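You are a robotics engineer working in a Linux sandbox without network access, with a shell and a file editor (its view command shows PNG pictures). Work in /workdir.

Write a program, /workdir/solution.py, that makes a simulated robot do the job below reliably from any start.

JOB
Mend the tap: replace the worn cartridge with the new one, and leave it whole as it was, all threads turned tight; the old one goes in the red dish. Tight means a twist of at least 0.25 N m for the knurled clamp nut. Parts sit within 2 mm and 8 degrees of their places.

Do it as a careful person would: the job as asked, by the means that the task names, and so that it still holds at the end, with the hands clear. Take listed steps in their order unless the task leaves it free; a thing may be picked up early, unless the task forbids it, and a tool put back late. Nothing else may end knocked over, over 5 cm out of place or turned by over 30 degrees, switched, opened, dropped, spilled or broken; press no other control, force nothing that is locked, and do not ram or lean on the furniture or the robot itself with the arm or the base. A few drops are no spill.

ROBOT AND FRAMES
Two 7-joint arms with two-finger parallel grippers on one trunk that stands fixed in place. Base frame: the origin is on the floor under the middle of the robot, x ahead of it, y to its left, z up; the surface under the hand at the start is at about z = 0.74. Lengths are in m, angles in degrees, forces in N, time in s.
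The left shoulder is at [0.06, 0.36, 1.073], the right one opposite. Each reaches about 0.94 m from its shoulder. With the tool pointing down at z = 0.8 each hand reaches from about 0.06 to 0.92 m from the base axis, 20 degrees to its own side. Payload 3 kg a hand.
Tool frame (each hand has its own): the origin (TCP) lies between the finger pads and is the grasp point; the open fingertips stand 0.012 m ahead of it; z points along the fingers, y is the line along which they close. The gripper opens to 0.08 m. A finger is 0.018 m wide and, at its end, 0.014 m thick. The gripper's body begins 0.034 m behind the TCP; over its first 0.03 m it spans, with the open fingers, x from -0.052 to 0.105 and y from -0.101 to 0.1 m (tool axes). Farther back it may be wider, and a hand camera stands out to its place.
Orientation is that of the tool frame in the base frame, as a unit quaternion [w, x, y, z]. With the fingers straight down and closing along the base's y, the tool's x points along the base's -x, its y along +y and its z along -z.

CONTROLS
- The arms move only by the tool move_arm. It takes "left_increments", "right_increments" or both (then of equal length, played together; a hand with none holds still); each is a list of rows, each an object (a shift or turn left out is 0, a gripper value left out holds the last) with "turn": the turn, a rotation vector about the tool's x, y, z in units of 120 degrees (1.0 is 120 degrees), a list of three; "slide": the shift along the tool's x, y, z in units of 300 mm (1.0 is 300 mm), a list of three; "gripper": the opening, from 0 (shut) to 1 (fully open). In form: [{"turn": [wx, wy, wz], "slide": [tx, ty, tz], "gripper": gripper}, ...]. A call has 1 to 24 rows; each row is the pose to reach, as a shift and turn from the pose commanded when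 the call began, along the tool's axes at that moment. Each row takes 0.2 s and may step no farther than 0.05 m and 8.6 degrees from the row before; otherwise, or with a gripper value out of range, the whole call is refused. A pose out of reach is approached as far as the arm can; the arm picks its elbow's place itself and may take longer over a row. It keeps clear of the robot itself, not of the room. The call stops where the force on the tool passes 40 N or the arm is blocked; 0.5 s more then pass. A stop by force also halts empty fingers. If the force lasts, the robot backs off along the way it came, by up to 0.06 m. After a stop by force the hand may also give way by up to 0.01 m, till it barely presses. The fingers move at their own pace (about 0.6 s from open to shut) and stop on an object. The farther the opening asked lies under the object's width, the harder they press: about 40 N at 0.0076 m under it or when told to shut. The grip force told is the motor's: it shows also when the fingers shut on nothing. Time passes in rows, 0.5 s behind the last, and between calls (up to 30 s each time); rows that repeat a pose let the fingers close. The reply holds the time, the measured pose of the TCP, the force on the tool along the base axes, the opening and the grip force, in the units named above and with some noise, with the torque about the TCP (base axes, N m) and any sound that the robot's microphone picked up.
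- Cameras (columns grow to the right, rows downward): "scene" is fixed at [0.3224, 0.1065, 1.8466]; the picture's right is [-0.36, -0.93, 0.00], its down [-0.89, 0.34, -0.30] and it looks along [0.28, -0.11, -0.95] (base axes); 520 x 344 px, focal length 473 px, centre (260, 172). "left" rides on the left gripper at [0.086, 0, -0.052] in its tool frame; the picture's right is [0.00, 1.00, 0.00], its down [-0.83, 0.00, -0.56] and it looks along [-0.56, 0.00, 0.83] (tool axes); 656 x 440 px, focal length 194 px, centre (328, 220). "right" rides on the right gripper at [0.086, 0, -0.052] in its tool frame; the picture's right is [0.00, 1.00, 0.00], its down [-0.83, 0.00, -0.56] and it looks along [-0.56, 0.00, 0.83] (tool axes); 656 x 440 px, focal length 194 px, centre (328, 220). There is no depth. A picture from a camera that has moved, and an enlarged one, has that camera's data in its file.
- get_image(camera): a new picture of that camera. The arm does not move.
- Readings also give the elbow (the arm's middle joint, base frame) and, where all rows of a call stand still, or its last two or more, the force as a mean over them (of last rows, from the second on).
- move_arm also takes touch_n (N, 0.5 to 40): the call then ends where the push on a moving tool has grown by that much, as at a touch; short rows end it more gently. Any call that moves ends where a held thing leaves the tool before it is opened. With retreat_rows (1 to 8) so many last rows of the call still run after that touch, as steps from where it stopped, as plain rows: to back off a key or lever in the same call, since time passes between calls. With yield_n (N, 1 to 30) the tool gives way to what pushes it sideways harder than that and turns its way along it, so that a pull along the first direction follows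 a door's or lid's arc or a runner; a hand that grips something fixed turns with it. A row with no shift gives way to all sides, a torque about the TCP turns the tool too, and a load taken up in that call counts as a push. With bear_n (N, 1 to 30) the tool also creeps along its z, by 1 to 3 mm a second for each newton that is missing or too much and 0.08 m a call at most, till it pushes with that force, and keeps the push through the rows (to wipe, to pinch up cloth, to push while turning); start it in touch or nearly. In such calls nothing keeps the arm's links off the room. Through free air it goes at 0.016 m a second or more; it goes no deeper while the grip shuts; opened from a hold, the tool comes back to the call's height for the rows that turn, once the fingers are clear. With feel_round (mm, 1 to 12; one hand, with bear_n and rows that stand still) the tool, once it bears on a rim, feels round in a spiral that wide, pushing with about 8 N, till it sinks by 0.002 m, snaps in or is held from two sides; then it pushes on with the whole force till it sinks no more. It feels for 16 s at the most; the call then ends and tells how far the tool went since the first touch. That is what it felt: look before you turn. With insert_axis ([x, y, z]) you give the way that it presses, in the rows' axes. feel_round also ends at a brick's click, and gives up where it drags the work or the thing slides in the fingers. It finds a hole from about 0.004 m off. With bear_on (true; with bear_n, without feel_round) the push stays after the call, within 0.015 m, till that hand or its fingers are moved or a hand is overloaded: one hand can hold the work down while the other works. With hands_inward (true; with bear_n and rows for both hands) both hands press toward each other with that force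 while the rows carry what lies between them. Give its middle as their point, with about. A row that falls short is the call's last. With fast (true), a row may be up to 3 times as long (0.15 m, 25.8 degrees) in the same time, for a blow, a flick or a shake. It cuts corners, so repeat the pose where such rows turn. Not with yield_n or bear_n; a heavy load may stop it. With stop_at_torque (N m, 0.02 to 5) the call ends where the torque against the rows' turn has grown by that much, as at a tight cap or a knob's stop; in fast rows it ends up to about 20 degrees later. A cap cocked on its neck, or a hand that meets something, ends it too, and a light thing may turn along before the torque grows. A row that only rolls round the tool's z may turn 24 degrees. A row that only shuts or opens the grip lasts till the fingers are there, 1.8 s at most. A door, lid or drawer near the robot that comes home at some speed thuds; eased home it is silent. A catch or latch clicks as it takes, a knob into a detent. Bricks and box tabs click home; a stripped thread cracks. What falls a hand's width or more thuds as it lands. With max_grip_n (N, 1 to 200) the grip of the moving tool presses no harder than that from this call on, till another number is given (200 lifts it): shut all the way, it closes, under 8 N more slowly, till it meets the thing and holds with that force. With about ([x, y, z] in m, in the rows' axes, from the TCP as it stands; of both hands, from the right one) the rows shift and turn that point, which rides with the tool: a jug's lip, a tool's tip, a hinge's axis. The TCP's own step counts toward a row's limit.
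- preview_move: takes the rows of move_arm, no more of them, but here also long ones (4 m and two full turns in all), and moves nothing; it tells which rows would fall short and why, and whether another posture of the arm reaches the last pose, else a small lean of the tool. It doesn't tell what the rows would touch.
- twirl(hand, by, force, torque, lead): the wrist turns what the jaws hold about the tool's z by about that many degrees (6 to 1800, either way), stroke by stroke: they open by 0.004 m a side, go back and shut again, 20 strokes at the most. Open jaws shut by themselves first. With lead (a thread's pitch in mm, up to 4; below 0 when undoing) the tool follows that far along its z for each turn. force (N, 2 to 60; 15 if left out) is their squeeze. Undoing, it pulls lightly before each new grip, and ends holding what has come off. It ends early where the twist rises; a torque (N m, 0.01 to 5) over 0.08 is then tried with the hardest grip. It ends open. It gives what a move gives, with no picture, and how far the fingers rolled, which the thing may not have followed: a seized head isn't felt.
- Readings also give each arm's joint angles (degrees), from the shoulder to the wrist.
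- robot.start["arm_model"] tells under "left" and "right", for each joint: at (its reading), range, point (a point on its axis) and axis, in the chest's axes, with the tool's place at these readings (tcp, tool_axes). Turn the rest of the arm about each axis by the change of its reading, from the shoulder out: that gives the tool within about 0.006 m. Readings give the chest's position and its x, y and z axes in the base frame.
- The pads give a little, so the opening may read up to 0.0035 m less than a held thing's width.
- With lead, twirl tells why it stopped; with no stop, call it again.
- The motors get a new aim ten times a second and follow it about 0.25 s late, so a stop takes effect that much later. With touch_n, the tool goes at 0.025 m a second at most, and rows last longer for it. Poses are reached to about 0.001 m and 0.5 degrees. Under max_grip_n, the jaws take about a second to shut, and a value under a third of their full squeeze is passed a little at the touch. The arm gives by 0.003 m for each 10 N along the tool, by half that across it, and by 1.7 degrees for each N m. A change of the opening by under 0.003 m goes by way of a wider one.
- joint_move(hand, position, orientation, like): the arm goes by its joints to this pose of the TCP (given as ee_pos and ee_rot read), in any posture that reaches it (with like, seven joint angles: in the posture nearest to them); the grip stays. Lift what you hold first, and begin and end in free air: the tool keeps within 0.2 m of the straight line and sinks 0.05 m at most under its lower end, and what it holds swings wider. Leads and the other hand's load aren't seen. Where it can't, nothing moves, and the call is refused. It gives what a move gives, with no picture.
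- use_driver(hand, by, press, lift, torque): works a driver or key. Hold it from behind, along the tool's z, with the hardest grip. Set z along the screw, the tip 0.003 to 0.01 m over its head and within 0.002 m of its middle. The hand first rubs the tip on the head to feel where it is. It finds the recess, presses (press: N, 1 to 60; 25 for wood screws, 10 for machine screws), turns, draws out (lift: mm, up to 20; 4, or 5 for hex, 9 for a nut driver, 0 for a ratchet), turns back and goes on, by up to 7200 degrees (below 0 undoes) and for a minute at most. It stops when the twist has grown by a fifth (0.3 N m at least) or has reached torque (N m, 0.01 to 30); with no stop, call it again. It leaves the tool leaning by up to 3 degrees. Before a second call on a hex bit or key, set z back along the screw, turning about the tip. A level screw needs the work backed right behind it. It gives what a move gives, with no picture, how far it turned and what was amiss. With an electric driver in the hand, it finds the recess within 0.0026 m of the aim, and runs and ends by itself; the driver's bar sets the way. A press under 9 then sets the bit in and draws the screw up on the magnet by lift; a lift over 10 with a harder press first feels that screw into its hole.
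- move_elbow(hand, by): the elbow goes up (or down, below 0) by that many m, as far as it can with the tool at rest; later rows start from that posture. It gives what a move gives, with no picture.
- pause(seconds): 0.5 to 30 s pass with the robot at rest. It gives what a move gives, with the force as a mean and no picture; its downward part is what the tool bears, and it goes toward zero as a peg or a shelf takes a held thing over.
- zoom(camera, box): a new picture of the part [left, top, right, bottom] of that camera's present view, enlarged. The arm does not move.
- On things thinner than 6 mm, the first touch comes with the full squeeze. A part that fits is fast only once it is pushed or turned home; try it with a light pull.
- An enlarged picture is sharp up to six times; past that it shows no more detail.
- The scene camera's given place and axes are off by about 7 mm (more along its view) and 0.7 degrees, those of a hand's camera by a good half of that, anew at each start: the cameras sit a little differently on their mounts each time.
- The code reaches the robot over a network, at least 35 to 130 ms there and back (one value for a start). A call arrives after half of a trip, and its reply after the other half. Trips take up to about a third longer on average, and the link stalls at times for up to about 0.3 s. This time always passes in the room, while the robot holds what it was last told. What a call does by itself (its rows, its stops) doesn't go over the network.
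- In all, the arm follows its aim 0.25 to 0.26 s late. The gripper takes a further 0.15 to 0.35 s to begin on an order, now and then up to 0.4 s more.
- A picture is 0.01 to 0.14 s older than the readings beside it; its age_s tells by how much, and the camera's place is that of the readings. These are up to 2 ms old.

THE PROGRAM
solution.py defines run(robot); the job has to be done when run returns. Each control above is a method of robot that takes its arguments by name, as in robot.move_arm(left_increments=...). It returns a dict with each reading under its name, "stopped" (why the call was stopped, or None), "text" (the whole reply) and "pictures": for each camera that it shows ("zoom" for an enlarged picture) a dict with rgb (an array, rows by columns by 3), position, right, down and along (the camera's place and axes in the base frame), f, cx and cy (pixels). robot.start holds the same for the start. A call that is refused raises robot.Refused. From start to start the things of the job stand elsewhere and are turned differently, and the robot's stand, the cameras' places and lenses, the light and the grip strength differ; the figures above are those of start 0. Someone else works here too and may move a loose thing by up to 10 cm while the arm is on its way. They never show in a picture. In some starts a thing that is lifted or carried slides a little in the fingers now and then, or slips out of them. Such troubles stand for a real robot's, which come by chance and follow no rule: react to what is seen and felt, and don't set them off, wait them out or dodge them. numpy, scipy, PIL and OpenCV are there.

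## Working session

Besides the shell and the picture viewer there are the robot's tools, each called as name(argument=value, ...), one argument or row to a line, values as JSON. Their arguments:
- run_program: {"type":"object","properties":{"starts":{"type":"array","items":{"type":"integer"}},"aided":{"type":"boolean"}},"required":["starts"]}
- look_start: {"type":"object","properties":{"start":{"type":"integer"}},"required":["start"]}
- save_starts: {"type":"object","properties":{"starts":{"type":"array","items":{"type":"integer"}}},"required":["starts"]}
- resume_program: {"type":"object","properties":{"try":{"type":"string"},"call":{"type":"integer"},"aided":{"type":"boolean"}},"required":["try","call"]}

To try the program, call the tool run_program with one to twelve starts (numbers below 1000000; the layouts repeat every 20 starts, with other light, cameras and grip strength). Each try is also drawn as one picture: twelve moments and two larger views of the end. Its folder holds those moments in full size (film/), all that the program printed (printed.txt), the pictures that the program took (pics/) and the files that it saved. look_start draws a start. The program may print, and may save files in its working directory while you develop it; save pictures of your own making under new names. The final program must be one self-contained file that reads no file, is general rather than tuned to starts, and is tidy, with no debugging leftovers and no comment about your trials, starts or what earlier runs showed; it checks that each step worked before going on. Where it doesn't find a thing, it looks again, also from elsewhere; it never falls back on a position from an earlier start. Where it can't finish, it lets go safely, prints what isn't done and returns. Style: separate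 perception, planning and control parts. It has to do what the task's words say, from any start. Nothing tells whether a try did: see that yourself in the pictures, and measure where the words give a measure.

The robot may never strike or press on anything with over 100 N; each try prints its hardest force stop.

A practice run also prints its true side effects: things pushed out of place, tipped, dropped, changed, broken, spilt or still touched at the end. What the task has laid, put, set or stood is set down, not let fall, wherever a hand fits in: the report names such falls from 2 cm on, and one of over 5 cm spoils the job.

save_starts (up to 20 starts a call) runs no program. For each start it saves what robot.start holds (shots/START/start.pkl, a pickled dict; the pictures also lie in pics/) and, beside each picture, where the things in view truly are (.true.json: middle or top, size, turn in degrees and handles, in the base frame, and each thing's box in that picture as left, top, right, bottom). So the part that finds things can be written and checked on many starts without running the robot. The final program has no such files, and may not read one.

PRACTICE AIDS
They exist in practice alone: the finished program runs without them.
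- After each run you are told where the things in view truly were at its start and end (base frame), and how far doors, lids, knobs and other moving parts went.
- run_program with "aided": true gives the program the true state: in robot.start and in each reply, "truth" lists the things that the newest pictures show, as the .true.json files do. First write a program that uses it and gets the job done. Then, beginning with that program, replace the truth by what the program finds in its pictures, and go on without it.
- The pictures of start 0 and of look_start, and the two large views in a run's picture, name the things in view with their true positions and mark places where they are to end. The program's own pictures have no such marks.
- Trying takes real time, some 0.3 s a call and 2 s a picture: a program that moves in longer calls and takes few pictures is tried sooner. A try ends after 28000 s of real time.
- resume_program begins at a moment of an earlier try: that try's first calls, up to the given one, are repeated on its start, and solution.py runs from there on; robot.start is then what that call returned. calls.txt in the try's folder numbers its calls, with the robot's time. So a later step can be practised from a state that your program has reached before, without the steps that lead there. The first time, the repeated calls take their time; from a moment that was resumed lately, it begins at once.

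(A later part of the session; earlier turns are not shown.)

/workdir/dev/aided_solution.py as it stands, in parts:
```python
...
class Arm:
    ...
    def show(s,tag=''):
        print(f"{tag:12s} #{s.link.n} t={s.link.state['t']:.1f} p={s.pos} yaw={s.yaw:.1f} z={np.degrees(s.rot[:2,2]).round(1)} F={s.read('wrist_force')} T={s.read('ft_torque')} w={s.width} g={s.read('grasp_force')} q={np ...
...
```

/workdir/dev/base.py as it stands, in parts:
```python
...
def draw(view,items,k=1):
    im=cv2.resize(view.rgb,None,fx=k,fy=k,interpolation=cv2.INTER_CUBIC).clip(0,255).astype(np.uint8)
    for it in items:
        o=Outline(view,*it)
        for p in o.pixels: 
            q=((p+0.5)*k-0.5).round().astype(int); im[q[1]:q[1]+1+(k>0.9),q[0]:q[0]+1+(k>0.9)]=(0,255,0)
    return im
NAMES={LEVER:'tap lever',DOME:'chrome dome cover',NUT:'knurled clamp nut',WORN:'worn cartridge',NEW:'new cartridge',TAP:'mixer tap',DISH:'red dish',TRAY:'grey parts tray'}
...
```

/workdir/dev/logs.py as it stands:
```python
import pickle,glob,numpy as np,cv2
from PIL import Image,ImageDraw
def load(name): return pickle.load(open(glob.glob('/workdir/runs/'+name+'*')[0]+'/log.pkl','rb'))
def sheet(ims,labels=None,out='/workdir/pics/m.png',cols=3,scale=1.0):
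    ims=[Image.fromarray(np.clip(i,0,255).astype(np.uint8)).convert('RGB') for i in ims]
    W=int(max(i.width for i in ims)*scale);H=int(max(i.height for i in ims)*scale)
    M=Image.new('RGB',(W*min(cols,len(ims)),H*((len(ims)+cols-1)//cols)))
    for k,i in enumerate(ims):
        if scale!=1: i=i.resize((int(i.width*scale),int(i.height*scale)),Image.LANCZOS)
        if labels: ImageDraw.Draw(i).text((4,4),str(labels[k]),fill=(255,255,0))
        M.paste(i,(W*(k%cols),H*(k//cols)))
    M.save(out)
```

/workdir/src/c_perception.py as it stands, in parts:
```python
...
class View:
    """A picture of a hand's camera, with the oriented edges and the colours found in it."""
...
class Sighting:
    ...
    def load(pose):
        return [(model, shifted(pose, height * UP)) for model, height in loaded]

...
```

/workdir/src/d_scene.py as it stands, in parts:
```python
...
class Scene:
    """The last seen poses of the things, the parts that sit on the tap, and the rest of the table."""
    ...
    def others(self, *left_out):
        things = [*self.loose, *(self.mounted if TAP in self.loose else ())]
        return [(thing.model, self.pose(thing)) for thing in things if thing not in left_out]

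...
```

run_program(
  starts=[0],
  aided=true,
)

```text
start 0: the program ran to its end; ended at 1065 s after 273 calls; force stops 0; side effects: none; picture: runs/028_start0/film.png
truly, at the start (base frame, m): mixer tap middle [0.615, -0.073, 0.798], turned -109.0 degrees; new cartridge middle [0.51, 0.344, 0.777], turned -99.0 degrees; chrome dome cover middle [0.624, -0.047, 0.859], turned -109.0 degrees; tap lever middle [0.613, -0.08, 0.892], turned -109.0 degrees; mixer scrap top [0.663, -0.288, 0.744], turned -88.0 degrees; red dish middle [0.663, -0.288, 0.751], turned -88.0 degrees; grey parts tray middle [0.655, 0.255, 0.746], turned -90.0 degrees
truly, at the end (base frame, m): mixer tap middle [0.615, -0.073, 0.798], turned -109.0 degrees; new cartridge middle [0.624, -0.047, 0.856], turned -109.0 degrees; chrome dome cover middle [0.624, -0.047, 0.859], turned -109.0 degrees; tap lever middle [0.613, -0.08, 0.892], turned -108.0 degrees; worn cartridge middle [0.664, -0.29, 0.78], turned -140.0 degrees; mixer scrap top [0.663, -0.288, 0.744], turned -88.0 degrees
cover s=0.35 p=[ 0.624  -0.048   0.8472] yaw=-108.9 tilt=0.1 gap [ 0.1 -1.2 -0.4] err [ 0.  -1.   1.2] tyaw -109.0 ttilt 0 (0.2s)
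#245 t=1021 fit ['lever'] left
#245 t=1021 pick ['lever'] left
   #247 fit_again lever s=0.48 p=[0.5005 0.152  0.7389] yaw=-119.2 tilt=0.0  err [ 0.9  0.3 -2.1] tyaw -119.0 ttilt 0 (0.6s)
      #250 t=1030 play ['touch_n'] p=[0.5008, 0.1522, 0.7553] F=[-0.2, 0.3, 0.6] Tz=0.0 w=0.0719 g=0.1   
   #251 fit_again lever s=0.37 p=[0.5005 0.1518 0.7396] yaw=-118.8 tilt=0.0  err [ 1.1  0.  -1.4] tyaw -119.0 ttilt 0 (0.6s)
      #252 t=1033 set_fingers [] p=[0.5008, 0.1522, 0.7555] F=[-0.3, -0.4, 0.7] Tz=0.01 w=0.0417 g=34.6   
      #253 t=1035 play ['touch_n'] p=[0.5005, 0.1521, 0.7755] F=[0.4, 0.1, -0.5] Tz=0.01 w=0.0417 g=34.2   
#254 t=1037 seat [] left
   #256 fit_again tap s=0.51 p=[ 0.6241 -0.0466  0.7405] yaw=-108.9 tilt=0.0  err [0.3 0.8 1. ] tyaw -109.0 ttilt 0 (0.4s)
   #258 fit_held lever s=0.33 p=[ 0.6243 -0.0483  0.9048] yaw=-110.3 tilt=0.8 change [-2.   0.4  0.7] [ 0.2 -1.   1.5] hold [-2.3  0.1 16.3] err [-0.4 -2.  -1.7] tyaw -109.0 ttilt 0 (0.2s)
   #260 fit_held lever s=0.35 p=[ 0.624  -0.0443  0.9069] yaw=-108.2 tilt=0.3 change [ 1.7 -0.1 -0.7] [ 0.1  0.6 -0.5] hold [-0.7  0.  15.7] err [ 0.4  0.2 -0.2] tyaw -108.0 ttilt 1 (0.2s)
   #262 fit_held lever s=0.34 p=[ 0.624  -0.0483  0.9053] yaw=-109.2 tilt=0.6 change [-1.6  0.2  0.7] [-0.2 -0.5  0.5] hold [-2.3  0.2 16.4] err [-0.2 -1.3 -1.3] tyaw -108.0 ttilt 1 (0.2s)
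      #263 t=1048 play ['touch_n'] p=[0.6235, -0.0463, 0.9045] F=[-0.1, 0.6, -0.6] Tz=0.02 w=0.0417 g=34.6  stopped in row 8 (left hand): the force on the tool changed by as much as was asked; the commanded pose now li 
      #264 t=1051 play ['bear_n', 'feel_round'] p=[0.6241, -0.0471, 0.8895] F=[0.2, -0.8, 0.0] Tz=0.01 w=0.0417 g=33.7 snap stopped in row 3 (left hand): it sank and bears again, or is held from two sides; the commanded pose is now th 
      #265 t=1052 set_fingers [] p=[0.6241, -0.047, 0.8895] F=[0.3, 0.9, -0.4] Tz=-0.01 w=0.0724 g=0.0   
   #266 fit_on_tap lever s=0.34 p=[ 0.6242 -0.0473  0.874 ] yaw=-108.6 tilt=0.4 gap [ 0.2 -0.7 -0.5] err [ 0.5  0.5 -0.8] tyaw -108.0 ttilt 0 (0.2s)
#267 t=1054 finish [] left
   #270 fit_again worn cartridge s=0.39 p=[ 0.664  -0.2901  0.7434] yaw=-140.6 tilt=0.0  err [ 0.  -0.1 -0.4] tyaw -140.0 ttilt 0 (0.4s)
   #271 fit_again red dish s=0.29 p=[ 0.6635 -0.2886  0.7385] yaw=2.1 tilt=0.0  err [ 0.5 -0.6 -1.5] tyaw -88.0 ttilt 0 (0.4s)
The tap is mended.
```

```bash
cd /workdir && sed 's/; the commanded pose.*//; s/stopped in row//' runs/028_start0/printed.txt | cut -c1-200 | head -120
```

```text
   #6 fit_around tap s=0.38 p=[ 0.6266 -0.0492  0.74  ] yaw=-109.3 tilt=0.0  err [ 2.7 -1.7  0.5] tyaw -109.0 ttilt 0 (1.4s)
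   calibrate s=0.47 mount [ 1.03  2.18  1.37  0.14 -0.01 -0.2 ] tap [ 0.624  -0.0471  0.7392] -109.08
   calibrate s=0.48 mount [-0.73 -3.14 -2.85  0.22  0.31 -0.28] tap [ 0.6241 -0.047   0.7397] -108.95
   #36 fit_around red dish s=0.41 p=[ 0.6634 -0.2886  0.7397] yaw=1.9 tilt=0.0  err [ 0.4 -0.6 -0.3] tyaw -88.0 ttilt 0 (0.6s)
   #38 fit_around tray s=0.43 p=[0.6552 0.2557 0.7397] yaw=89.8 tilt=0.0  err [0.2 0.7 0.2] tyaw -90.0 ttilt 0 (0.8s)
   #40 fit_around new cartridge s=0.06 p=[ 0.6069 -0.1691  0.7397] yaw=89.9 tilt=0.0  err [  96.9 -513.1   -1.1] tyaw -99.0 ttilt 0 (0.8s)
   #41 fit_around new cartridge s=0.08 p=[ 0.5934 -0.0142  0.7577] yaw=169.9 tilt=0.0  err [  83.4 -358.2   16.9] tyaw -99.0 ttilt 0 (0.7s)
   #42 fit_around new cartridge s=0.09 p=[ 0.6062 -0.0379  0.7577] yaw=12.6 tilt=0.0  err [  96.2 -381.9   16.9] tyaw -99.0 ttilt 0 (0.7s)
   #43 fit_around new cartridge s=0.06 p=[ 0.6624 -0.0095  0.7577] yaw=71.0 tilt=0.0  err [ 152.4 -353.5   16.9] tyaw -99.0 ttilt 0 (0.7s)
   #44 fit_around new cartridge s=0.38 p=[0.5098 0.3446 0.7397] yaw=81.0 tilt=0.0  err [-0.2  0.6 -1.1] tyaw -99.0 ttilt 0 (0.7s)
#44 t=65 pick ['lever'] left
   #47 fit_again tap s=0.53 p=[ 0.6238 -0.0471  0.7403] yaw=-109.0 tilt=0.0  err [-0.   0.4  0.8] tyaw -109.0 ttilt 0 (0.7s)
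      #49 t=84 play ['touch_n'] p=[0.6234, -0.0467, 0.891] F=[0.6, -0.9, -0.2] Tz=0.01 w=0.072 g=0.0   
   #50 fit_again lever s=0.36 p=[ 0.6243 -0.0474  0.8739] yaw=-108.7 tilt=0.0  err [ 0.4  0.4 -1.1] tyaw -109.0 ttilt 0 (0.3s)
      #51 t=86 set_fingers [] p=[0.6234, -0.0468, 0.8912] F=[0.2, 0.8, -0.5] Tz=0.01 w=0.0408 g=39.5 pop  
      #52 t=89 play ['touch_n'] p=[0.6236, -0.0466, 0.9164] F=[-0.3, 0.2, -1.1] Tz=0.01 w=0.0408 g=39.4   
#53 t=90 park [] left
   #56 fit_held lever s=0.40 p=[0.4998 0.1477 0.7579] yaw=-121.3 tilt=1.4 change [-2.6 -0.3  1.4] [-0.  -1.1  1.1] hold [-3.4  0.5 18.5] err [ 0.1 -2.  -1.4] tyaw -120.0 ttilt 0 (0.2s)
      #57 t=97 play ['touch_n'] p=[0.5003, 0.1531, 0.7662] F=[-0.1, 0.0, -1.8] Tz=-0.03 w=0.0408 g=39.8   
      #58 t=99 play ['touch_n'] p=[0.4993, 0.1539, 0.7576] F=[1.1, 0.9, -0.5] Tz=-0.06 w=0.0408 g=39.9   7 (left hand): the force on the tool changed by as much as was asked
      #59 t=101 set_fingers [] p=[0.5, 0.1528, 0.7576] F=[-0.5, 0.1, -0.6] Tz=-0.02 w=0.0718 g=0.1   
   #62 fit_again lever s=0.46 p=[0.5004 0.1523 0.7392] yaw=-119.2 tilt=0.0  err [ 0.8  0.6 -1.8] tyaw -119.0 ttilt 0 (0.6s)
#62 t=104 pick ['dome cover'] left
   #64 fit_again tap s=0.52 p=[ 0.6241 -0.0469  0.7404] yaw=-109.1 tilt=0.0  err [0.3 0.6 0.9] tyaw -109.0 ttilt 0 (0.5s)
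      #66 t=113 play ['touch_n'] p=[0.624, -0.0472, 0.8627] F=[0.0, -0.9, 1.1] Tz=0.0 w=0.0799 g=0.1   
   #67 fit_again dome cover s=0.34 p=[ 0.624  -0.0474  0.8472] yaw=-109.1 tilt=0.0  err [ 0.  -0.4  1.1] tyaw -109.0 ttilt 0 (0.2s)
      #68 t=115 set_fingers [] p=[0.624, -0.0471, 0.8627] F=[0.8, 1.0, 0.5] Tz=-0.01 w=0.0549 g=35.9   
      #69 t=118 play ['touch_n'] p=[0.6242, -0.0471, 0.9127] F=[-0.2, 0.2, 0.2] Tz=0.02 w=0.0549 g=36.0   
#70 t=120 park [] left
   #73 fit_held dome cover s=0.38 p=[0.6603 0.0905 0.7594] yaw=-120.1 tilt=0.0 change [ 0.7  0.2 -0.4] [ 0.   0.2 -0. ] hold [ 0.4  0.2 15.1] err [0.3 0.5 0.3] tyaw -120.0 ttilt 0 (0.1s)
      #74 t=127 play ['touch_n'] p=[0.6599, 0.0892, 0.7626] F=[0.4, 0.1, 0.0] Tz=0.0 w=0.0549 g=35.3   
      #75 t=129 play ['touch_n'] p=[0.6599, 0.0898, 0.7554] F=[0.4, -0.6, -0.5] Tz=-0.03 w=0.0549 g=36.3   6 (left hand): the force on the tool changed by as much as was asked
      #76 t=130 set_fingers [] p=[0.6599, 0.0898, 0.7554] F=[-0.1, -0.2, -0.5] Tz=0.02 w=0.0797 g=0.1   
   #78 fit_again dome cover s=0.52 p=[0.6602 0.0896 0.7394] yaw=-120.0 tilt=0.0  err [ 0.2 -0.4  0.3] tyaw -120.0 ttilt 0 (0.2s)
#78 t=132 pick ['clamp nut'] left
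   #80 fit_again tap s=0.50 p=[ 0.6241 -0.047   0.7405] yaw=-109.0 tilt=0.0  err [0.3 0.4 1. ] tyaw -109.0 ttilt 0 (0.4s)
      #82 t=141 play ['touch_n'] p=[0.6243, -0.0472, 0.8631] F=[-0.3, 0.2, 0.1] Tz=0.0 w=0.0797 g=0.1   
   #83 fit_again clamp nut s=0.46 p=[ 0.6241 -0.0471  0.848 ] yaw=-109.0 tilt=0.0  err [ 0.1 -0.1  0. ] tyaw -109.0 ttilt 0 (0.2s)
      #84 t=211 twirl ['hand', 'force', 'by', 'lead'] p=[0.6239, -0.0473, 0.8679] F=[-0.2, 0.4, -1.1] Tz=0.01 w=0.0737 g=0.0   -890.0
      #85 t=244 twirl ['hand', 'force', 'by', 'lead'] p=[0.6237, -0.0466, 0.8752] F=[0.5, -0.7, -0.9] Tz=0.01 w=0.0486 g=18.8  it has come off its thread and is still held -350.0
      #86 t=246 set_fingers [] p=[0.6237, -0.0466, 0.875] F=[-0.2, 0.0, 0.1] Tz=0.02 w=0.0482 g=38.7   
      #87 t=249 play ['touch_n'] p=[0.6235, -0.0462, 0.9251] F=[-0.6, 0.2, -0.9] Tz=0.01 w=0.0482 g=38.6   
#88 t=251 park [] left
   #91 fit_held clamp nut s=0.50 p=[ 0.4907 -0.0508  0.7597] yaw=-80.1 tilt=0.3 change [-0.3  0.4  0.2] [ 0.   0.1 -0. ] hold [-0.1  0.3 15.3] err [ 0.7  0.2 -0.3] tyaw -80.0 ttilt 1 (0.1s)
      #92 t=260 play ['touch_n'] p=[0.4895, -0.0499, 0.7629] F=[-0.1, 0.6, 0.0] Tz=0.0 w=0.0482 g=38.2   
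      #93 t=262 play ['touch_n'] p=[0.4892, -0.0499, 0.7554] F=[0.0, 0.1, 0.0] Tz=-0.02 w=0.0482 g=38.3   6 (left hand): the force on the tool changed by as much as was asked
      #94 t=264 set_fingers [] p=[0.4893, -0.0499, 0.7554] F=[0.6, -1.0, -0.1] Tz=0.01 w=0.078 g=0.1   
   #97 fit_again clamp nut s=0.48 p=[ 0.4893 -0.0497  0.7399] yaw=-80.0 tilt=0.0  err [ 0.3  0.3 -0.1] tyaw -80.0 ttilt 0 (0.3s)
#97 t=267 discard [] left
#97 t=267 pick ['worn cartridge'] left
   #100 fit_again tap s=0.51 p=[ 0.6238 -0.0473  0.7397] yaw=-109.1 tilt=0.0  err [-0.   0.1  0.2] tyaw -109.0 ttilt 0 (0.3s)
      #103 t=283 play ['touch_n'] p=[0.6238, -0.0469, 0.8717] F=[-0.3, 0.8, 0.4] Tz=0.0 w=0.0542 g=0.0   
   #104 fit_again worn cartridge s=0.40 p=[ 0.6232 -0.0475  0.82  ] yaw=-108.4 tilt=0.0  err [-0.8 -0.5 -0.7] tyaw -109.0 ttilt 0 (0.3s)
      #105 t=284 set_fingers [] p=[0.6239, -0.0472, 0.8717] F=[-0.1, 0.9, -0.4] Tz=-0.03 w=0.0233 g=33.3   
      #106 t=288 play ['touch_n'] p=[0.6238, -0.0473, 0.9141] F=[0.3, -0.2, -0.3] Tz=-0.02 w=0.0233 g=33.1   
   #110 fit_again red dish s=0.39 p=[ 0.6631 -0.2887  0.7382] yaw=2.0 tilt=0.0  err [ 0.1 -0.7 -1.8] tyaw -88.0 ttilt 0 (0.4s)
   #113 fit_held worn cartridge s=0.42 p=[ 0.6638 -0.2877  0.7626] yaw=-139.7 tilt=0.6 change [-0.8  0.  -0.1] [ 0.1 -0.7 -0.3] hold [-0.1  0.6 51.5] err [-0.4 -0.  -0.2] tyaw -140.0 ttilt 0 (0.2s)
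   #114 fit_again red dish s=0.34 p=[ 0.6628 -0.2882  0.7384] yaw=2.0 tilt=0.0  err [-0.2 -0.2 -1.6] tyaw -88.0 ttilt 0 (0.4s)
      #115 t=301 play ['touch_n'] p=[0.6641, -0.2887, 0.8022] F=[0.8, 0.0, -1.3] Tz=-0.01 w=0.0233 g=33.1   
      #116 t=303 play ['touch_n'] p=[0.664, -0.2891, 0.7957] F=[-0.7, 0.1, -0.2] Tz=0.02 w=0.0233 g=33.0   6 (right hand): the force on the tool changed by as much as was asked
      #117 t=304 set_fingers [] p=[0.664, -0.289, 0.7956] F=[0.4, -0.9, -0.4] Tz=-0.05 w=0.0542 g=0.0   
   #119 fit_again worn cartridge s=0.43 p=[ 0.6633 -0.2894  0.7431] yaw=-140.5 tilt=0.0  err [-0.7  0.6 -0.6] tyaw -140.0 ttilt 0 (0.6s)
   #120 fit_again red dish s=0.39 p=[ 0.663  -0.2883  0.7383] yaw=1.9 tilt=0.0  err [ 0.  -0.3 -1.7] tyaw -88.0 ttilt 0 (0.4s)
#120 t=307 fit ['new cartridge'] right
#120 t=307 pick ['new cartridge'] right
   #122 fit_again new cartridge s=0.43 p=[0.5095 0.3439 0.7396] yaw=81.3 tilt=0.0  err [-0.5 -0.1 -1.2] tyaw -99.0 ttilt 0 (0.5s)
      #124 t=318 play ['touch_n'] p=[0.5096, 0.3433, 0.7923] F=[-0.6, -0.6, 1.1] Tz=-0.01 w=0.0542 g=0.1   
   #125 fit_again new cartridge s=0.40 p=[0.5098 0.344  0.7402] yaw=81.1 tilt=0.0  err [-0.2  0.  -0.5] tyaw -99.0 ttilt 0 (0.5s)
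      #126 t=320 set_fingers [] p=[0.5094, 0.3435, 0.7915] F=[0.2, 0.2, 0.7] Tz=0.01 w=0.0237 g=34.1   
      #127 t=322 play ['touch_n'] p=[0.5091, 0.3437, 0.8121] F=[0.9, 0.3, -0.7] Tz=0.0 w=0.0237 g=34.3   
#128 t=324 seat [] left
   #131 fit_again tap s=0.50 p=[ 0.624  -0.0472  0.7398] yaw=-109.0 tilt=0.0  err [0.2 0.2 0.3] tyaw -109.0 ttilt 0 (0.2s)
   #133 fit_held new cartridge s=0.45 p=[ 0.6238 -0.0474  0.8706] yaw=70.9 tilt=0.9 change [-0.3  0.3 -1.2] [-0.2 -0.7 -0.1] hold [ 0.4  0.2 50.9] err [ 0.8  0.1 -0.2] tyaw -109.0 ttilt 0 (0.2s)
      #134 t=337 play ['touch_n'] p=[0.6235, -0.0486, 0.8715] F=[0.4, 0.3, 0.5] Tz=0.01 w=0.0237 g=34.4   19 (left hand): the force on the tool changed by as much as was asked
      #135 t=338 set_fingers [] p=[0.6235, -0.0486, 0.8714] F=[-0.4, 0.1, 0.5] Tz=0.01 w=0.0537 g=0.1   
   #136 fit_on_tap new cartridge s=0.42 p=[ 0.624  -0.047   0.8205] yaw=-108.8 tilt=0.2 gap [-0.   0.2  0.7] err [ 0.   0.9 -0.3] tyaw -109.0 ttilt 0 (0.2s)
#137 t=341 fit ['clamp nut'] left
#137 t=341 pick ['clamp nut'] left
   #140 fit_again clamp nut s=0.49 p=[ 0.4889 -0.0495  0.7399] yaw=-80.0 tilt=0.0  err [-0.1  0.5 -0.1] tyaw -80.0 ttilt 0 (0.3s)
      #142 t=355 play ['touch_n'] p=[0.4891, -0.0496, 0.7545] F=[0.1, -0.1, -0.5] Tz=-0.01 w=0.0783 g=0.0   
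   #143 fit_again clamp nut s=0.50 p=[ 0.4889 -0.0493  0.7398] yaw=-80.0 tilt=0.0  err [-0.1  0.7 -0.2] tyaw -80.0 ttilt 0 (0.3s)
      #144 t=356 set_fingers [] p=[0.489, -0.0496, 0.7544] F=[-0.1, 0.5, -0.5] Tz=-0.04 w=0.0481 g=36.0   
      #145 t=359 play ['touch_n'] p=[0.4888, -0.0497, 0.7747] F=[0.7, -0.1, -0.5] Tz=0.04 w=0.0481 g=35.8   
#146 t=361 seat [] right
   #148 fit_again tap s=0.50 p=[ 0.6234 -0.0476  0.7396] yaw=-109.0 tilt=0.0  err [-0.5 -0.1  0.1] tyaw -109.0 ttilt 0 (0.2s)
   #150 fit_held clamp nut s=0.49 p=[ 0.6229 -0.0465  0.903 ] yaw=-19.1 tilt=0.4 change [-0.7  0.3  0.2] [ 0.2 -0.3 -0. ] hold [-0.5  0.6 14.9] err [-0.1  0.5 -1. ] tyaw -19.0 ttilt 0 (0.1s)
      #151 t=371 play ['touch_n'] p=[0.624, -0.0474, 0.8685] F=[0.0, 0.1, -0.3] Tz=0.01 w=0.0481 g=35.2   19 (right hand): the force on the tool changed by as much as was asked
      #152 t=372 set_fingers [] p=[0.624, -0.0474, 0.8685] F=[-0.9, 0.3, 0.2] Tz=0.03 w=0.0782 g=0.0   
      #154 t=443 twirl ['hand', 'force', 'by', 'lead', 'torque'] p=[0.6241, -0.0472, 0.8618] F=[0.4, -0.8, 0.8] Tz=0.02 w=0.0735 g=0.1   1080.0
      #155 t=468 twirl ['hand', 'force', 'by', 'lead', 'torque'] p=[0.6242, -0.0474, 0.8619] F=[1.3, 0.6, -0.6] Tz=0.01 w=0.073 g=0.1  the twist at the wrist rose to the torque asked for 31.0
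   #157 fit_on_tap clamp nut s=0.50 p=[ 0.6234 -0.0471  0.8474] yaw=-109.0 tilt=0.2 gap [ 0.   0.5 -0.2] err [-0.6 -0.2 -0.6] tyaw -33.0 ttilt 0 (0.2s)
      #158 t=472 set_fingers [] p=[0.6238, -0.0477, 0.8622] F=[7.1, 0.6, -0.3] Tz=-0.14 w=0.0471 g=39.6   
      #159 t=474 play ['stop_at_torque'] p=[0.6239, -0.0472, 0.8621] F=[5.9, -0.6, 0.6] Tz=-0.45 w=0.0469 g=39.2   4 (right hand): the torque grew by the amount asked
      #160 t=475 set_fingers [] p=[0.6239, -0.0473, 0.8621] F=[0.0, 0.5, 0.3] Tz=-0.03 w=0.0779 g=0.2   
      #161 t=477 set_fingers [] p=[0.6239, -0.0473, 0.862] F=[-2.4, 0.5, 2.2] Tz=0.16 w=0.0468 g=32.2   
      #162 t=478 play ['stop_at_torque'] p=[0.6239, -0.0472, 0.8619] F=[-0.1, 1.3, -0.3] Tz=-0.19 w=0.0468 g=32.4   4 (right hand): the torque grew by the amount asked
      #163 t=479 set_fingers [] p=[0.624, -0.0472, 0.8619] F=[-0.3, -0.8, 0.6] Tz=0.04 w=0.0779 g=0.0   
      #164 t=481 set_fingers [] p=[0.624, -0.0472, 0.8619] F=[0.1, -0.8, 0.1] Tz=-0.11 w=0.0468 g=39.4   
      #165 t=482 play ['stop_at_torque'] p=[0.6238, -0.0472, 0.8619] F=[2.5, -0.4, 0.5] Tz=-0.24 w=0.0468 g=39.8   3 (right hand): the torque grew by the amount asked
      #166 t=484 set_fingers [] p=[0.6238, -0.0473, 0.8619] F=[0.6, 0.0, 0.3] Tz=-0.01 w=0.0778 g=0.1   
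Trying to fit the clamp nut: the nut does not get tight.
#166 t=484 fit ['clamp nut'] right
#166 t=484 pick ['clamp nut'] right
   #170 fit_again tap s=0.50 p=[ 0.6242 -0.0465  0.7404] yaw=-109.0 tilt=0.0  err [0.4 0.9 0.9] tyaw -109.0 ttilt 0 (0.4s)
      #173 t=500 play ['touch_n'] p=[0.6247, -0.0472, 0.8629] F=[-0.1, 0.1, 0.7] Tz=0.01 w=0.0778 g=0.2   
   #174 fit_again clamp nut s=0.47 p=[ 0.6242 -0.0472  0.8482] yaw=-109.0 tilt=0.0  err [ 0.2 -0.2  0.2] tyaw -33.0 ttilt 0 (0.2s)
      #175 t=564 twirl ['hand', 'force', 'by', 'lead'] p=[0.6239, -0.0469, 0.8662] F=[-0.1, -0.1, -0.4] Tz=0.01 w=0.0715 g=0.0   -711.0
      #176 t=611 twirl ['hand', 'force', 'by', 'lead'] p=[0.6236, -0.0475, 0.8737] F=[0.0, -0.7, -0.2] Tz=-0.02 w=0.047 g=18.3  it has come off its thread and is still held -530.0
      #177 t=612 set_fingers [] p=[0.6236, -0.0476, 0.8735] F=[0.2, -0.8, 0.0] Tz=0.0 w=0.047 g=38.8   
      #178 t=616 play ['touch_n'] p=[0.6239, -0.0475, 0.924] F=[0.3, 0.5, -0.2] Tz=0.0 w=0.047 g=38.9   
#179 t=617 seat [] left
   #182 fit_again tap s=0.48 p=[ 0.6243 -0.0466  0.7402] yaw=-108.9 tilt=0.0  err [0.5 0.8 0.7] tyaw -109.0 ttilt 0 (0.3s)
   #184 fit_held clamp nut s=0.47 p=[ 0.6248 -0.0472  0.9045] yaw=-109.0 tilt=1.1 change [-0.9  0.6 -0. ] [ 1.1 -0.  -0. ] hold [-0.8  0.1 14.7] err [-0.1 -0.2  0.5] tyaw -34.0 ttilt 1 (0.1s)
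   #186 fit_held clamp nut s=0.47 p=[ 0.6245 -0.0465  0.9038] yaw=-108.9 tilt=0.2 change [ 0.1  0.  -0. ] [ 0.1  0.  -0. ] hold [-0.7  0.1 14.7] err [ 0.5 -0.6 -0.2] tyaw -34.0 ttilt 1 (0.1s)
      #187 t=632 play ['touch_n'] p=[0.6239, -0.0469, 0.8686] F=[-0.4, -1.1, 1.1] Tz=0.01 w=0.047 g=38.7   19 (left hand): the force on the tool changed by as much as was asked
      #188 t=634 set_fingers [] p=[0.624, -0.0469, 0.8685] F=[-0.1, 0.0, -0.5] Tz=-0.01 w=0.0778 g=0.0   
      #190 t=705 twirl ['hand', 'force', 'by', 'lead', 'torque'] p=[0.6241, -0.0475, 0.8614] F=[-0.1, 0.3, -0.1] Tz=-0.04 w=0.071 g=0.1   1070.0
      #191 t=728 twirl ['hand', 'force', 'by', 'lead', 'torque'] p=[0.6239, -0.0471, 0.8613] F=[0.3, 0.5, 0.4] Tz=0.01 w=0.071 g=0.0  the twist at the wrist rose to the torque asked for 21.0
   #193 fit_on_tap clamp nut s=0.46 p=[ 0.6243 -0.0476  0.8481] yaw=-108.9 tilt=0.5 gap [ 0.  -1.  -0.1] err [ 0.3 -0.5  0.1] tyaw -48.0 ttilt 0 (0.2s)
      #194 t=732 set_fingers [] p=[0.624, -0.0472, 0.8629] F=[-0.4, 0.4, 0.6] Tz=-0.09 w=0.0482 g=37.1   
```

```bash
cd /workdir && cat >> dev/base.py <<'E'
THINGS={t.name:t for t in NAMES}
def loadn(name): return pickle.load(open(glob.glob('/workdir/runs/'+name+'*')[0]+'/log.pkl','rb'))
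def VN(e): return View(dict(rgb=cv2.imdecode(e['jpg'],1),f=e['f'],cx=e['c'][0],cy=e['c'][1]),e['tool'],e['mount'],e['width'])
def scene_of(e,D=None):
    S=Scene(); S.loose={THINGS[k]:v for k,v in e['loose'].items()}; S.mounted=[THINGS[k] for k in e['mounted']]; S.height=e['height']
    if D: S.top,S.bare,S.clutter=D['top'],D['bare'],D['clutter']
    return S
E
cat > dev/show.py <<'E'
from base import *
# show.py run call call ... [-raw]
D=loadn(sys.argv[1]); ims=[];lab=[]; raw='-raw' in sys.argv
calls=[]
for a in sys.argv[2:]:
    if a[0]=='-': continue
    calls+=range(int(a.split('-')[0]),int(a.split('-')[-1])+1)
for e in D['log']:
    if e['call'] in calls:
        v=VN(e); S=scene_of(e)
        ims.append(draw(v,[(THINGS[e['thing']].model,e['pose'],S.others(THINGS[e['thing']]) if e['kind']!='fit_held' else [])]) if 'kind' in e and not raw else v.rgb); lab.append(f"{e['call']} {e.get('kind','')} {e.get('thing','')} {e.get('score',0):.2f}")
n=len(ims); sheet(ims,lab,cols=2 if n<=4 else 3 if n<=9 else 4,scale=1 if n<=6 else .85 if n<=9 else .7)
E
cd dev; python show.py 028 56 258 260 251 266 114; cd ..; grep -h "held" runs/02[4-6]*/printed.txt | awk '{print}' | python -c "
import sys,re
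for l in sys.stdin:
    m=re.search(r'held (\w+) (\w+): off \[(.*)\] yaw (\S+) tilt (\S+)',l)
    if not m: continue
    o=[float(x) for x in m[3].split()]; g=dict(lever=17,dome=14.5,nut=14.5,old=52,new=52)[m[1]]
    if abs(o[0])>1.6 or abs(o[2]-g)>3 or float(m[5])>2: print(l.strip())
"; grep -h "undo0\|tight0" runs/012*/printed.txt | cut -c1-200 | head
```

```text
held nut lifted: off [-0.1  0.1 18.2] yaw 74.8 tilt 1 w 0.0467
held nut low: off [-0.3 -0.1 18.2] yaw 75.0 tilt 1 w 0.0467
held old lifted: off [-2.1 -0.5 53. ] yaw -179.7 tilt 0 w 0.0235
held old low: off [-1.8  0.6 53. ] yaw 179.7 tilt 1 w 0.0235
held new lifted: off [-2.2  0.6 51.7] yaw 0.5 tilt 0 w 0.0237
held new over: off [-2.1 -0.4 51.6] yaw 0.2 tilt 0 w 0.0237
held dome lifted: off [-0.4 -0.1 25.3] yaw -109.1 tilt 0 w 0.0545
held dome above: off [-0.2 -0.3 25.1] yaw -109.0 tilt 0 w 0.0545
held dome over: off [-0.7  0.2 25. ] yaw -109.0 tilt 0 w 0.0545
held lever lifted: off [  0.8   2.2 226.5] yaw 179.8 tilt 0 w 0.0002
held dome lifted: off [ 2.7  0.1 13.7] yaw -119.1 tilt 0 w 0.0548
held dome low: off [ 1.8 -0.3 13.5] yaw -119.1 tilt 0 w 0.0548
held lever lifted: off [-2.8 -0.2 17.2] yaw -179.2 tilt 0 w 0.0417
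held lever above: off [-3.6  0.6 17.5] yaw -178.9 tilt 0 w 0.0417
held lever over: off [-2.9 -0.3 16.7] yaw -180.0 tilt 0 w 0.0417
held dome lifted: off [-3.5  0.7 53.8] yaw 178.0 tilt 9 w 0.0091
held lever low: off [ 1.4 -0.5 24.5] yaw -180.0 tilt 4 w 0.0418
held dome low: off [ 0.2 -0.3 20.8] yaw -169.0 tilt 0 w 0.0544
held old low: off [-1.9 -0.1 52.1] yaw -171.0 tilt 0 w 0.0232
held nut above: off [-2.2  0.1 15.9] yaw -142.8 tilt 0 w 0.0477
held nut over: off [-2.2 -0.1 15.1] yaw -142.8 tilt 0 w 0.0477
held dome low: off [-0.4  0.3 18.3] yaw -146.7 tilt 0 w 0.0544
held nut lifted: off [ 0.2 -0.2 18. ] yaw -14.8 tilt 0 w 0.0469
held new lifted: off [ 87.3 -27.  230.6] yaw 162.6 tilt 90 w 0.0003
undo0.1        t=417.1 p=[ 0.6239 -0.0466  0.8624] yaw=100.87 z=[-0.18  0.15] F=[-0.9, 0.3, 0.4] T=[0.0, -0.44, 0.29] w=0.0474 g=39.3 q7=-65.5 stop=stopped in row 4 (right hand): the torque grew by th
undo0.2        t=424.7 p=[ 0.6239 -0.0469  0.8624] yaw=105.69 z=[-0.16 -0.02] F=[-1.9, -0.4, 1.8] T=[-0.05, 0.49, 0.24] w=0.047 g=36.8 q7=-69.6 stop=stopped in row 14 (right hand): the torque grew by 
undo0.3        t=432.7 p=[ 0.624  -0.0477  0.8624] yaw=105.53 z=[-0.02  0.16] F=[-0.6, -1.3, 1.6] T=[-0.03, 0.59, 0.15] w=0.0467 g=36.5 q7=-69.4 stop=stopped in row 14 (right hand): the torque grew by
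undo0.4        t=440.7 p=[ 0.624  -0.0476  0.8622] yaw=106.10 z=[-0.02  0.16] F=[0.8, 1.0, 0.4] T=[0.1, -0.55, 0.01] w=0.0468 g=36.5 q7=-69.9 stop=stopped in row 15 (right hand): the torque grew by th
undo0.5        t=451.3 p=[ 0.6241 -0.0474  0.8621] yaw=111.76 z=[-0.16 -0.03] F=[-3.6, -2.3, 2.5] T=[0.15, -0.13, -0.02] w=0.0468 g=36.6 q7=-74.9 stop=None 
tight0.1       t=452.4 p=[ 0.6241 -0.0474  0.8621] yaw=111.51 z=[-0.06 -0.09] F=[2.1, 1.5, -0.2] T=[-0.27, 0.41, -0.2] w=0.0468 g=36.7 q7=-74.7 stop=stopped in row 2 (right hand): the torque grew by t
tight0.2       t=464.1 p=[ 0.6241 -0.0473  0.8616] yaw=97.29 z=[-0.01  0.16] F=[-1.3, 0.8, 0.6] T=[0.02, -0.4, 0.05] w=0.0479 g=39.0 q7=-61.8 stop=stopped in row 4 (right hand): the torque grew by the
tight0.3       t=475.4 p=[ 0.6241 -0.0473  0.8619] yaw=97.87 z=[-0.01  0.16] F=[-1.7, -0.1, 0.4] T=[0.01, -0.4, 0.13] w=0.0481 g=40.2 q7=-62.2 stop=stopped in row 4 (right hand): the torque grew by th
tight0.4       t=486.1 p=[ 0.6241 -0.0475  0.8618] yaw=98.92 z=[-0.09  0.07] F=[-1.4, -1.4, 2.0] T=[0.01, 0.34, 0.25] w=0.0478 g=39.9 q7=-63.2 stop=stopped in row 3 (right hand): the torque grew by th
tight0.5       t=496.9 p=[ 0.6241 -0.0475  0.8619] yaw=100.14 z=[-0.01  0.16] F=[-1.4, -0.9, 1.1] T=[-0.03, -0.16, 0.0] w=0.0472 g=39.5 q7=-64.2 stop=stopped in row 3 (right hand): the torque grew by 
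```

View /workdir/pics/m.png

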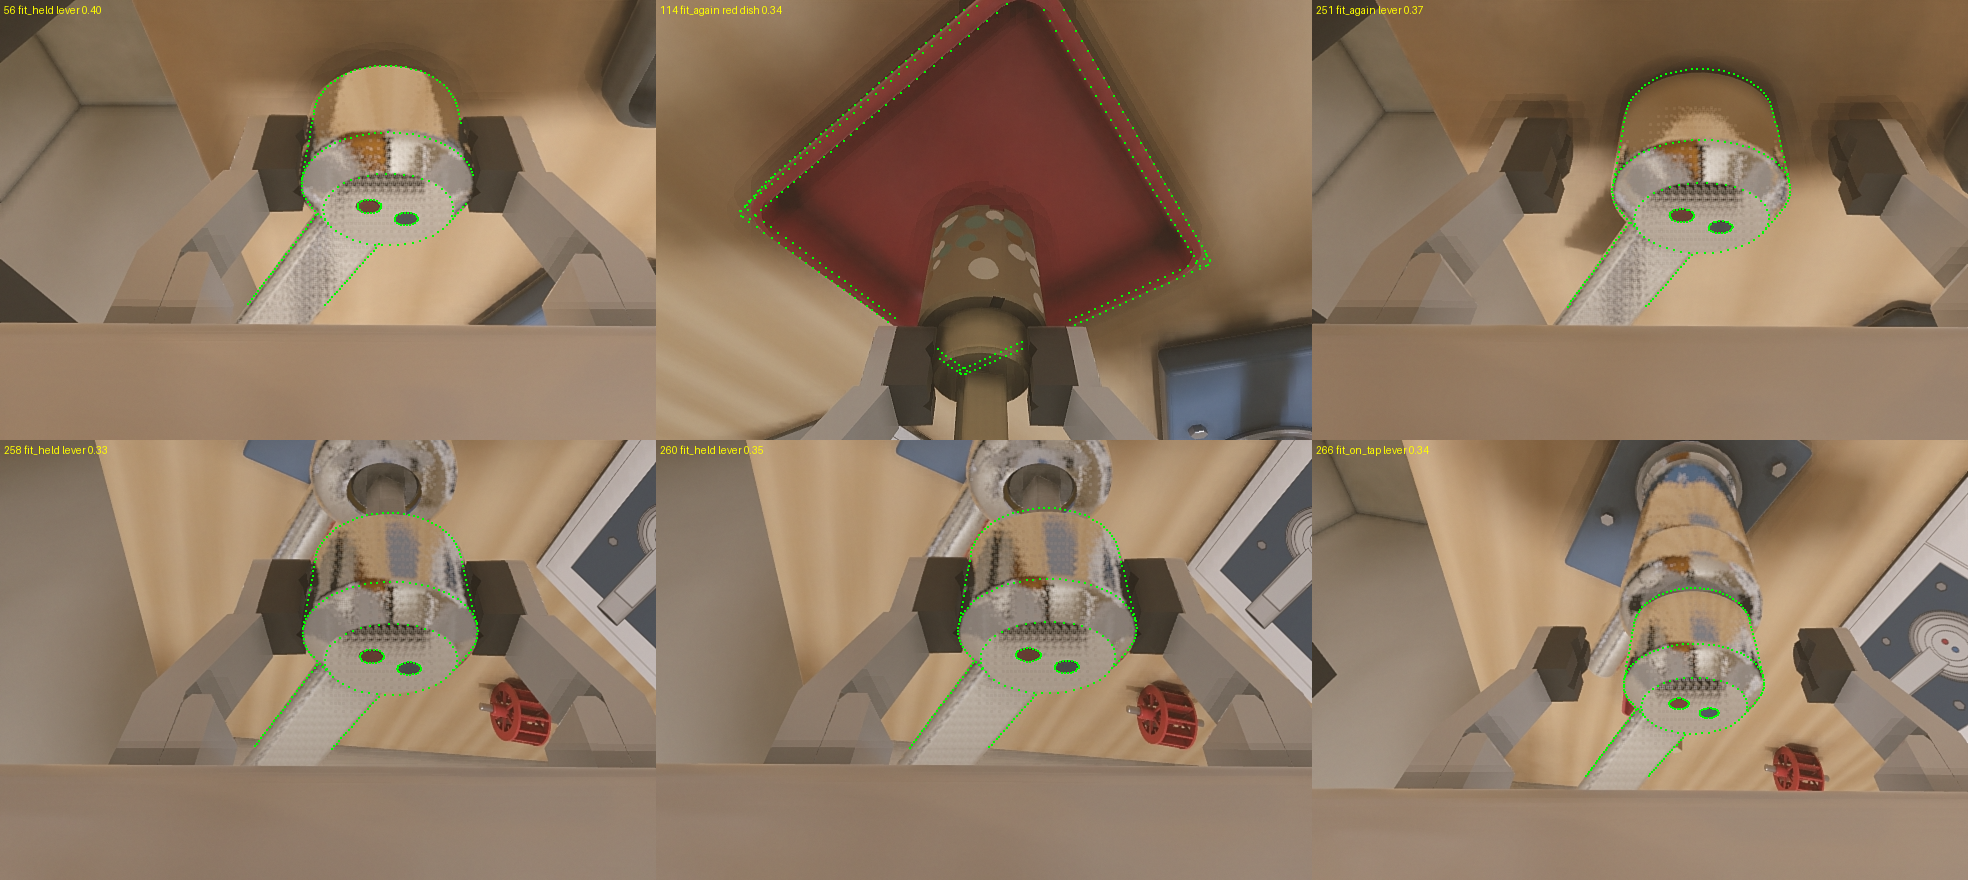

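```bash
cd /workdir; sed 's/; the commanded pose.*//; s/stopped in row//' runs/028_start0/printed.txt | cut -c1-200 | sed -n 120,200p | grep -A8 "fit_on_tap clamp"; sed -n 55,80p runs/014_start0/solution.py; cut -c1-230 runs/014_start0/printed.txt | head -30
```

```text
   #225 fit_on_tap clamp nut s=0.47 p=[ 0.6241 -0.0473  0.8479] yaw=-108.8 tilt=0.5 gap [ 0.4 -0.7 -0.5] err [ 0.1 -0.3 -0.1] tyaw -78.0 ttilt 0 (0.2s)
      #226 t=986 set_fingers [] p=[0.6237, -0.0467, 0.863] F=[-0.1, 0.2, -0.8] Tz=-0.16 w=0.0484 g=36.1   
      #227 t=990 play ['stop_at_torque'] p=[0.6237, -0.0471, 0.863] F=[2.0, -1.3, -0.3] Tz=0.15 w=0.0469 g=39.4   14 (left hand): the torque grew by the amount asked
      #228 t=991 set_fingers [] p=[0.6237, -0.0471, 0.863] F=[0.1, 0.1, -0.4] Tz=-0.02 w=0.0778 g=0.1   
#229 t=993 fit ['dome cover'] left
#229 t=993 pick ['dome cover'] left
   #231 fit_again dome cover s=0.49 p=[0.6597 0.0901 0.7393] yaw=-120.0 tilt=0.0  err [-0.3  0.1  0.3] tyaw -120.0 ttilt 0 (0.2s)
      #233 t=1001 play ['touch_n'] p=[0.6594, 0.091, 0.7546] F=[-0.9, 0.8, 0.2] Tz=0.01 w=0.0778 g=0.1   
   #234 fit_again dome cover s=0.41 p=[0.6602 0.0903 0.7403] yaw=-120.0 tilt=0.0  err [0.2 0.3 1.3] tyaw -120.0 ttilt 0 (0.2s)
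def tr(b,n): t=b.truth[n]; print('   ',n,t['centre'],t['yaw'],t['tilt'],t['foot_top_z'])
def samp(b,h,n=8):
    T=np.array([b.call('pause',seconds=0.5)[h+'_ft_torque'] for i in range(n)])
    return f"Tz {T[:,2].mean():.3f}+-{T[:,2].std():.3f} Ty sd {T[:,:2].std():.3f}"
def run(robot):
    b=Bot(robot); h='right'
    c=np.array([0.6240,-0.0471]); ty=-109
    b.grip(h,0.06); b.to(h,[*c,0.861],60); b.to(h,[*c,0.861],60); b.grip(h,0,max_grip_n=200)
    for i in range(18):
        r=b.rel(h,[0,0,0],turn=-4,n=2,hold=1); s=samp(b,h,3)
        b.call('get_image',camera=h); print('tight',round(b.yaw(h),2),s,b.st['right_gripper_width'],b.truth['knurled clamp nut']['yaw'],b.truth['mixer tap']['yaw'],b.snd)
    b.grip(h,0.06); b.to(h,[*c,0.861],60); b.to(h,[*c,0.861],60)
    r=b.call('twirl',hand=h,by=180,force=40,torque=0.8); print(r['text'][-120:]); b.call('get_image',camera=h); tr(b,'knurled clamp nut'); tr(b,'mixer tap')
    b.to(h,[*c,0.861],0); b.to(h,[*c,0.861],0); b.grip(h,0)
    for i in range(6):
        r=b.rel(h,[0,0.001,0],n=1,hold=3); b.show(h,'side')
    b.call('get_image',camera=h); tr(b,'mixer tap')
    b.grip(h,0.07); b.to(h,[*c,0.862],0); b.grip(h,0)
    for i in range(6):
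        r=b.rel(h,[0,0,0.002],n=1,hold=3); b.show(h,'pull')
    b.call('get_image',camera=h); tr(b,'mixer tap')
tight 55.79 Tz -0.030+-0.067 Ty sd 0.098 0.0469 -110.0 -109.0 
tight 51.59 Tz 0.073+-0.327 Ty sd 0.228 0.0469 -114.0 -109.0 
tight 48.01 Tz 0.227+-0.301 Ty sd 0.372 0.0469 -117.0 -109.0 
tight 44.2 Tz 0.130+-0.099 Ty sd 0.141 0.0469 -120.0 -109.0 
tight 40.6 Tz 0.570+-0.135 Ty sd 0.197 0.0473 -122.0 -109.0 
tight 36.36 Tz 0.467+-0.153 Ty sd 0.221 0.0478 -122.0 -109.0 
tight 32.27 Tz 0.023+-0.066 Ty sd 0.088 0.048 -122.0 -109.0 
tight 27.66 Tz 0.040+-0.235 Ty sd 0.190 0.0481 -122.0 -109.0 
tight 23.65 Tz 0.183+-0.082 Ty sd 0.074 0.048 -122.0 -109.0 
tight 19.34 Tz -0.247+-0.046 Ty sd 0.046 0.0478 -122.0 -109.0 
tight 15.17 Tz -0.413+-0.117 Ty sd 0.267 0.047 -122.0 -109.0 
tight 12.29 Tz 0.080+-0.120 Ty sd 0.235 0.0469 -122.0 -109.0 
tight 8.38 Tz 0.517+-0.175 Ty sd 0.125 0.0473 -123.0 -109.0 
tight 4.24 Tz 0.323+-0.117 Ty sd 0.271 0.0477 -123.0 -109.0 
tight 0.34 Tz 0.247+-0.235 Ty sd 0.209 0.0482 -123.0 -109.0 
tight -4.24 Tz 0.000+-0.214 Ty sd 0.151 0.0482 -123.0 -109.0 
tight -8.26 Tz -0.107+-0.207 Ty sd 0.175 0.048 -123.0 -109.0 
tight -12.52 Tz -0.080+-0.107 Ty sd 0.170 0.0474 -123.0 -109.0 
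 [-0.0, -0.0002, 1.073]
chest axes: [[1.0, 0.0, 0.0], [0.0, 1.0, 0.0], [0.0, 0.0, 1.0]]
fingers rolled: 180.0
strokes: 3
    knurled clamp nut [0.624, -0.047, 0.855] -126.0 0 [0.848, 0.862]
    mixer tap [0.615, -0.073, 0.798] -111.0 0 [0.74, 0.857]
side           t=196.1 p=[ 0.624  -0.0472  0.8604] yaw=0.23 z=[ 0.12 -0.34] F=[-1.1, -2.5, -1.3] T=[-0.19, 0.1, 0.18] w=0.0481 g=40.4 q7=29.5 stop=None 
side           t=197.5 p=[ 0.624  -0.0472  0.8605] yaw=0.23 z=[ 0.12 -0.34] F=[-1.1, -5.7, -0.4] T=[-0.16, -0.02, -0.11] w=0.0481 g=39.9 q7=29.5 stop=None 
side           t=198.9 p=[ 0.624  -0.0472  0.8604] yaw=0.23 z=[ 0.12 -0.46] F=[-3.4, -8.6, 1.8] T=[-0.33, 0.02, -0.01] w=0.0481 g=39.6 q7=29.5 stop=None 
side           t=200.4 p=[ 0.6241 -0.0471  0.8604] yaw=0.11 z=[ 0.   -0.46] F=[-2.4, -11.5, -0.2] T=[-0.15, 0.12, 0.28] w=0.0481 g=39.7 q7=29.6 stop=None 
side           t=201.8 p=[ 0.6241 -0.0471  0.8604] yaw=0.11 z=[ 0.   -0.46] F=[-3.6, -12.9, -0.7] T=[0.41, 0.02, 0.18] w=0.0481 g=39.8 q7=29.7 stop=None 
side           t=203.2 p=[ 0.6241 -0.0471  0.8603] yaw=0.11 z=[ 0.   -0.46] F=[-5.5, -15.4, 2.1] T=[0.17, 0.05, 0.32] w=0.0481 g=39.6 q7=29.7 stop=None 
```

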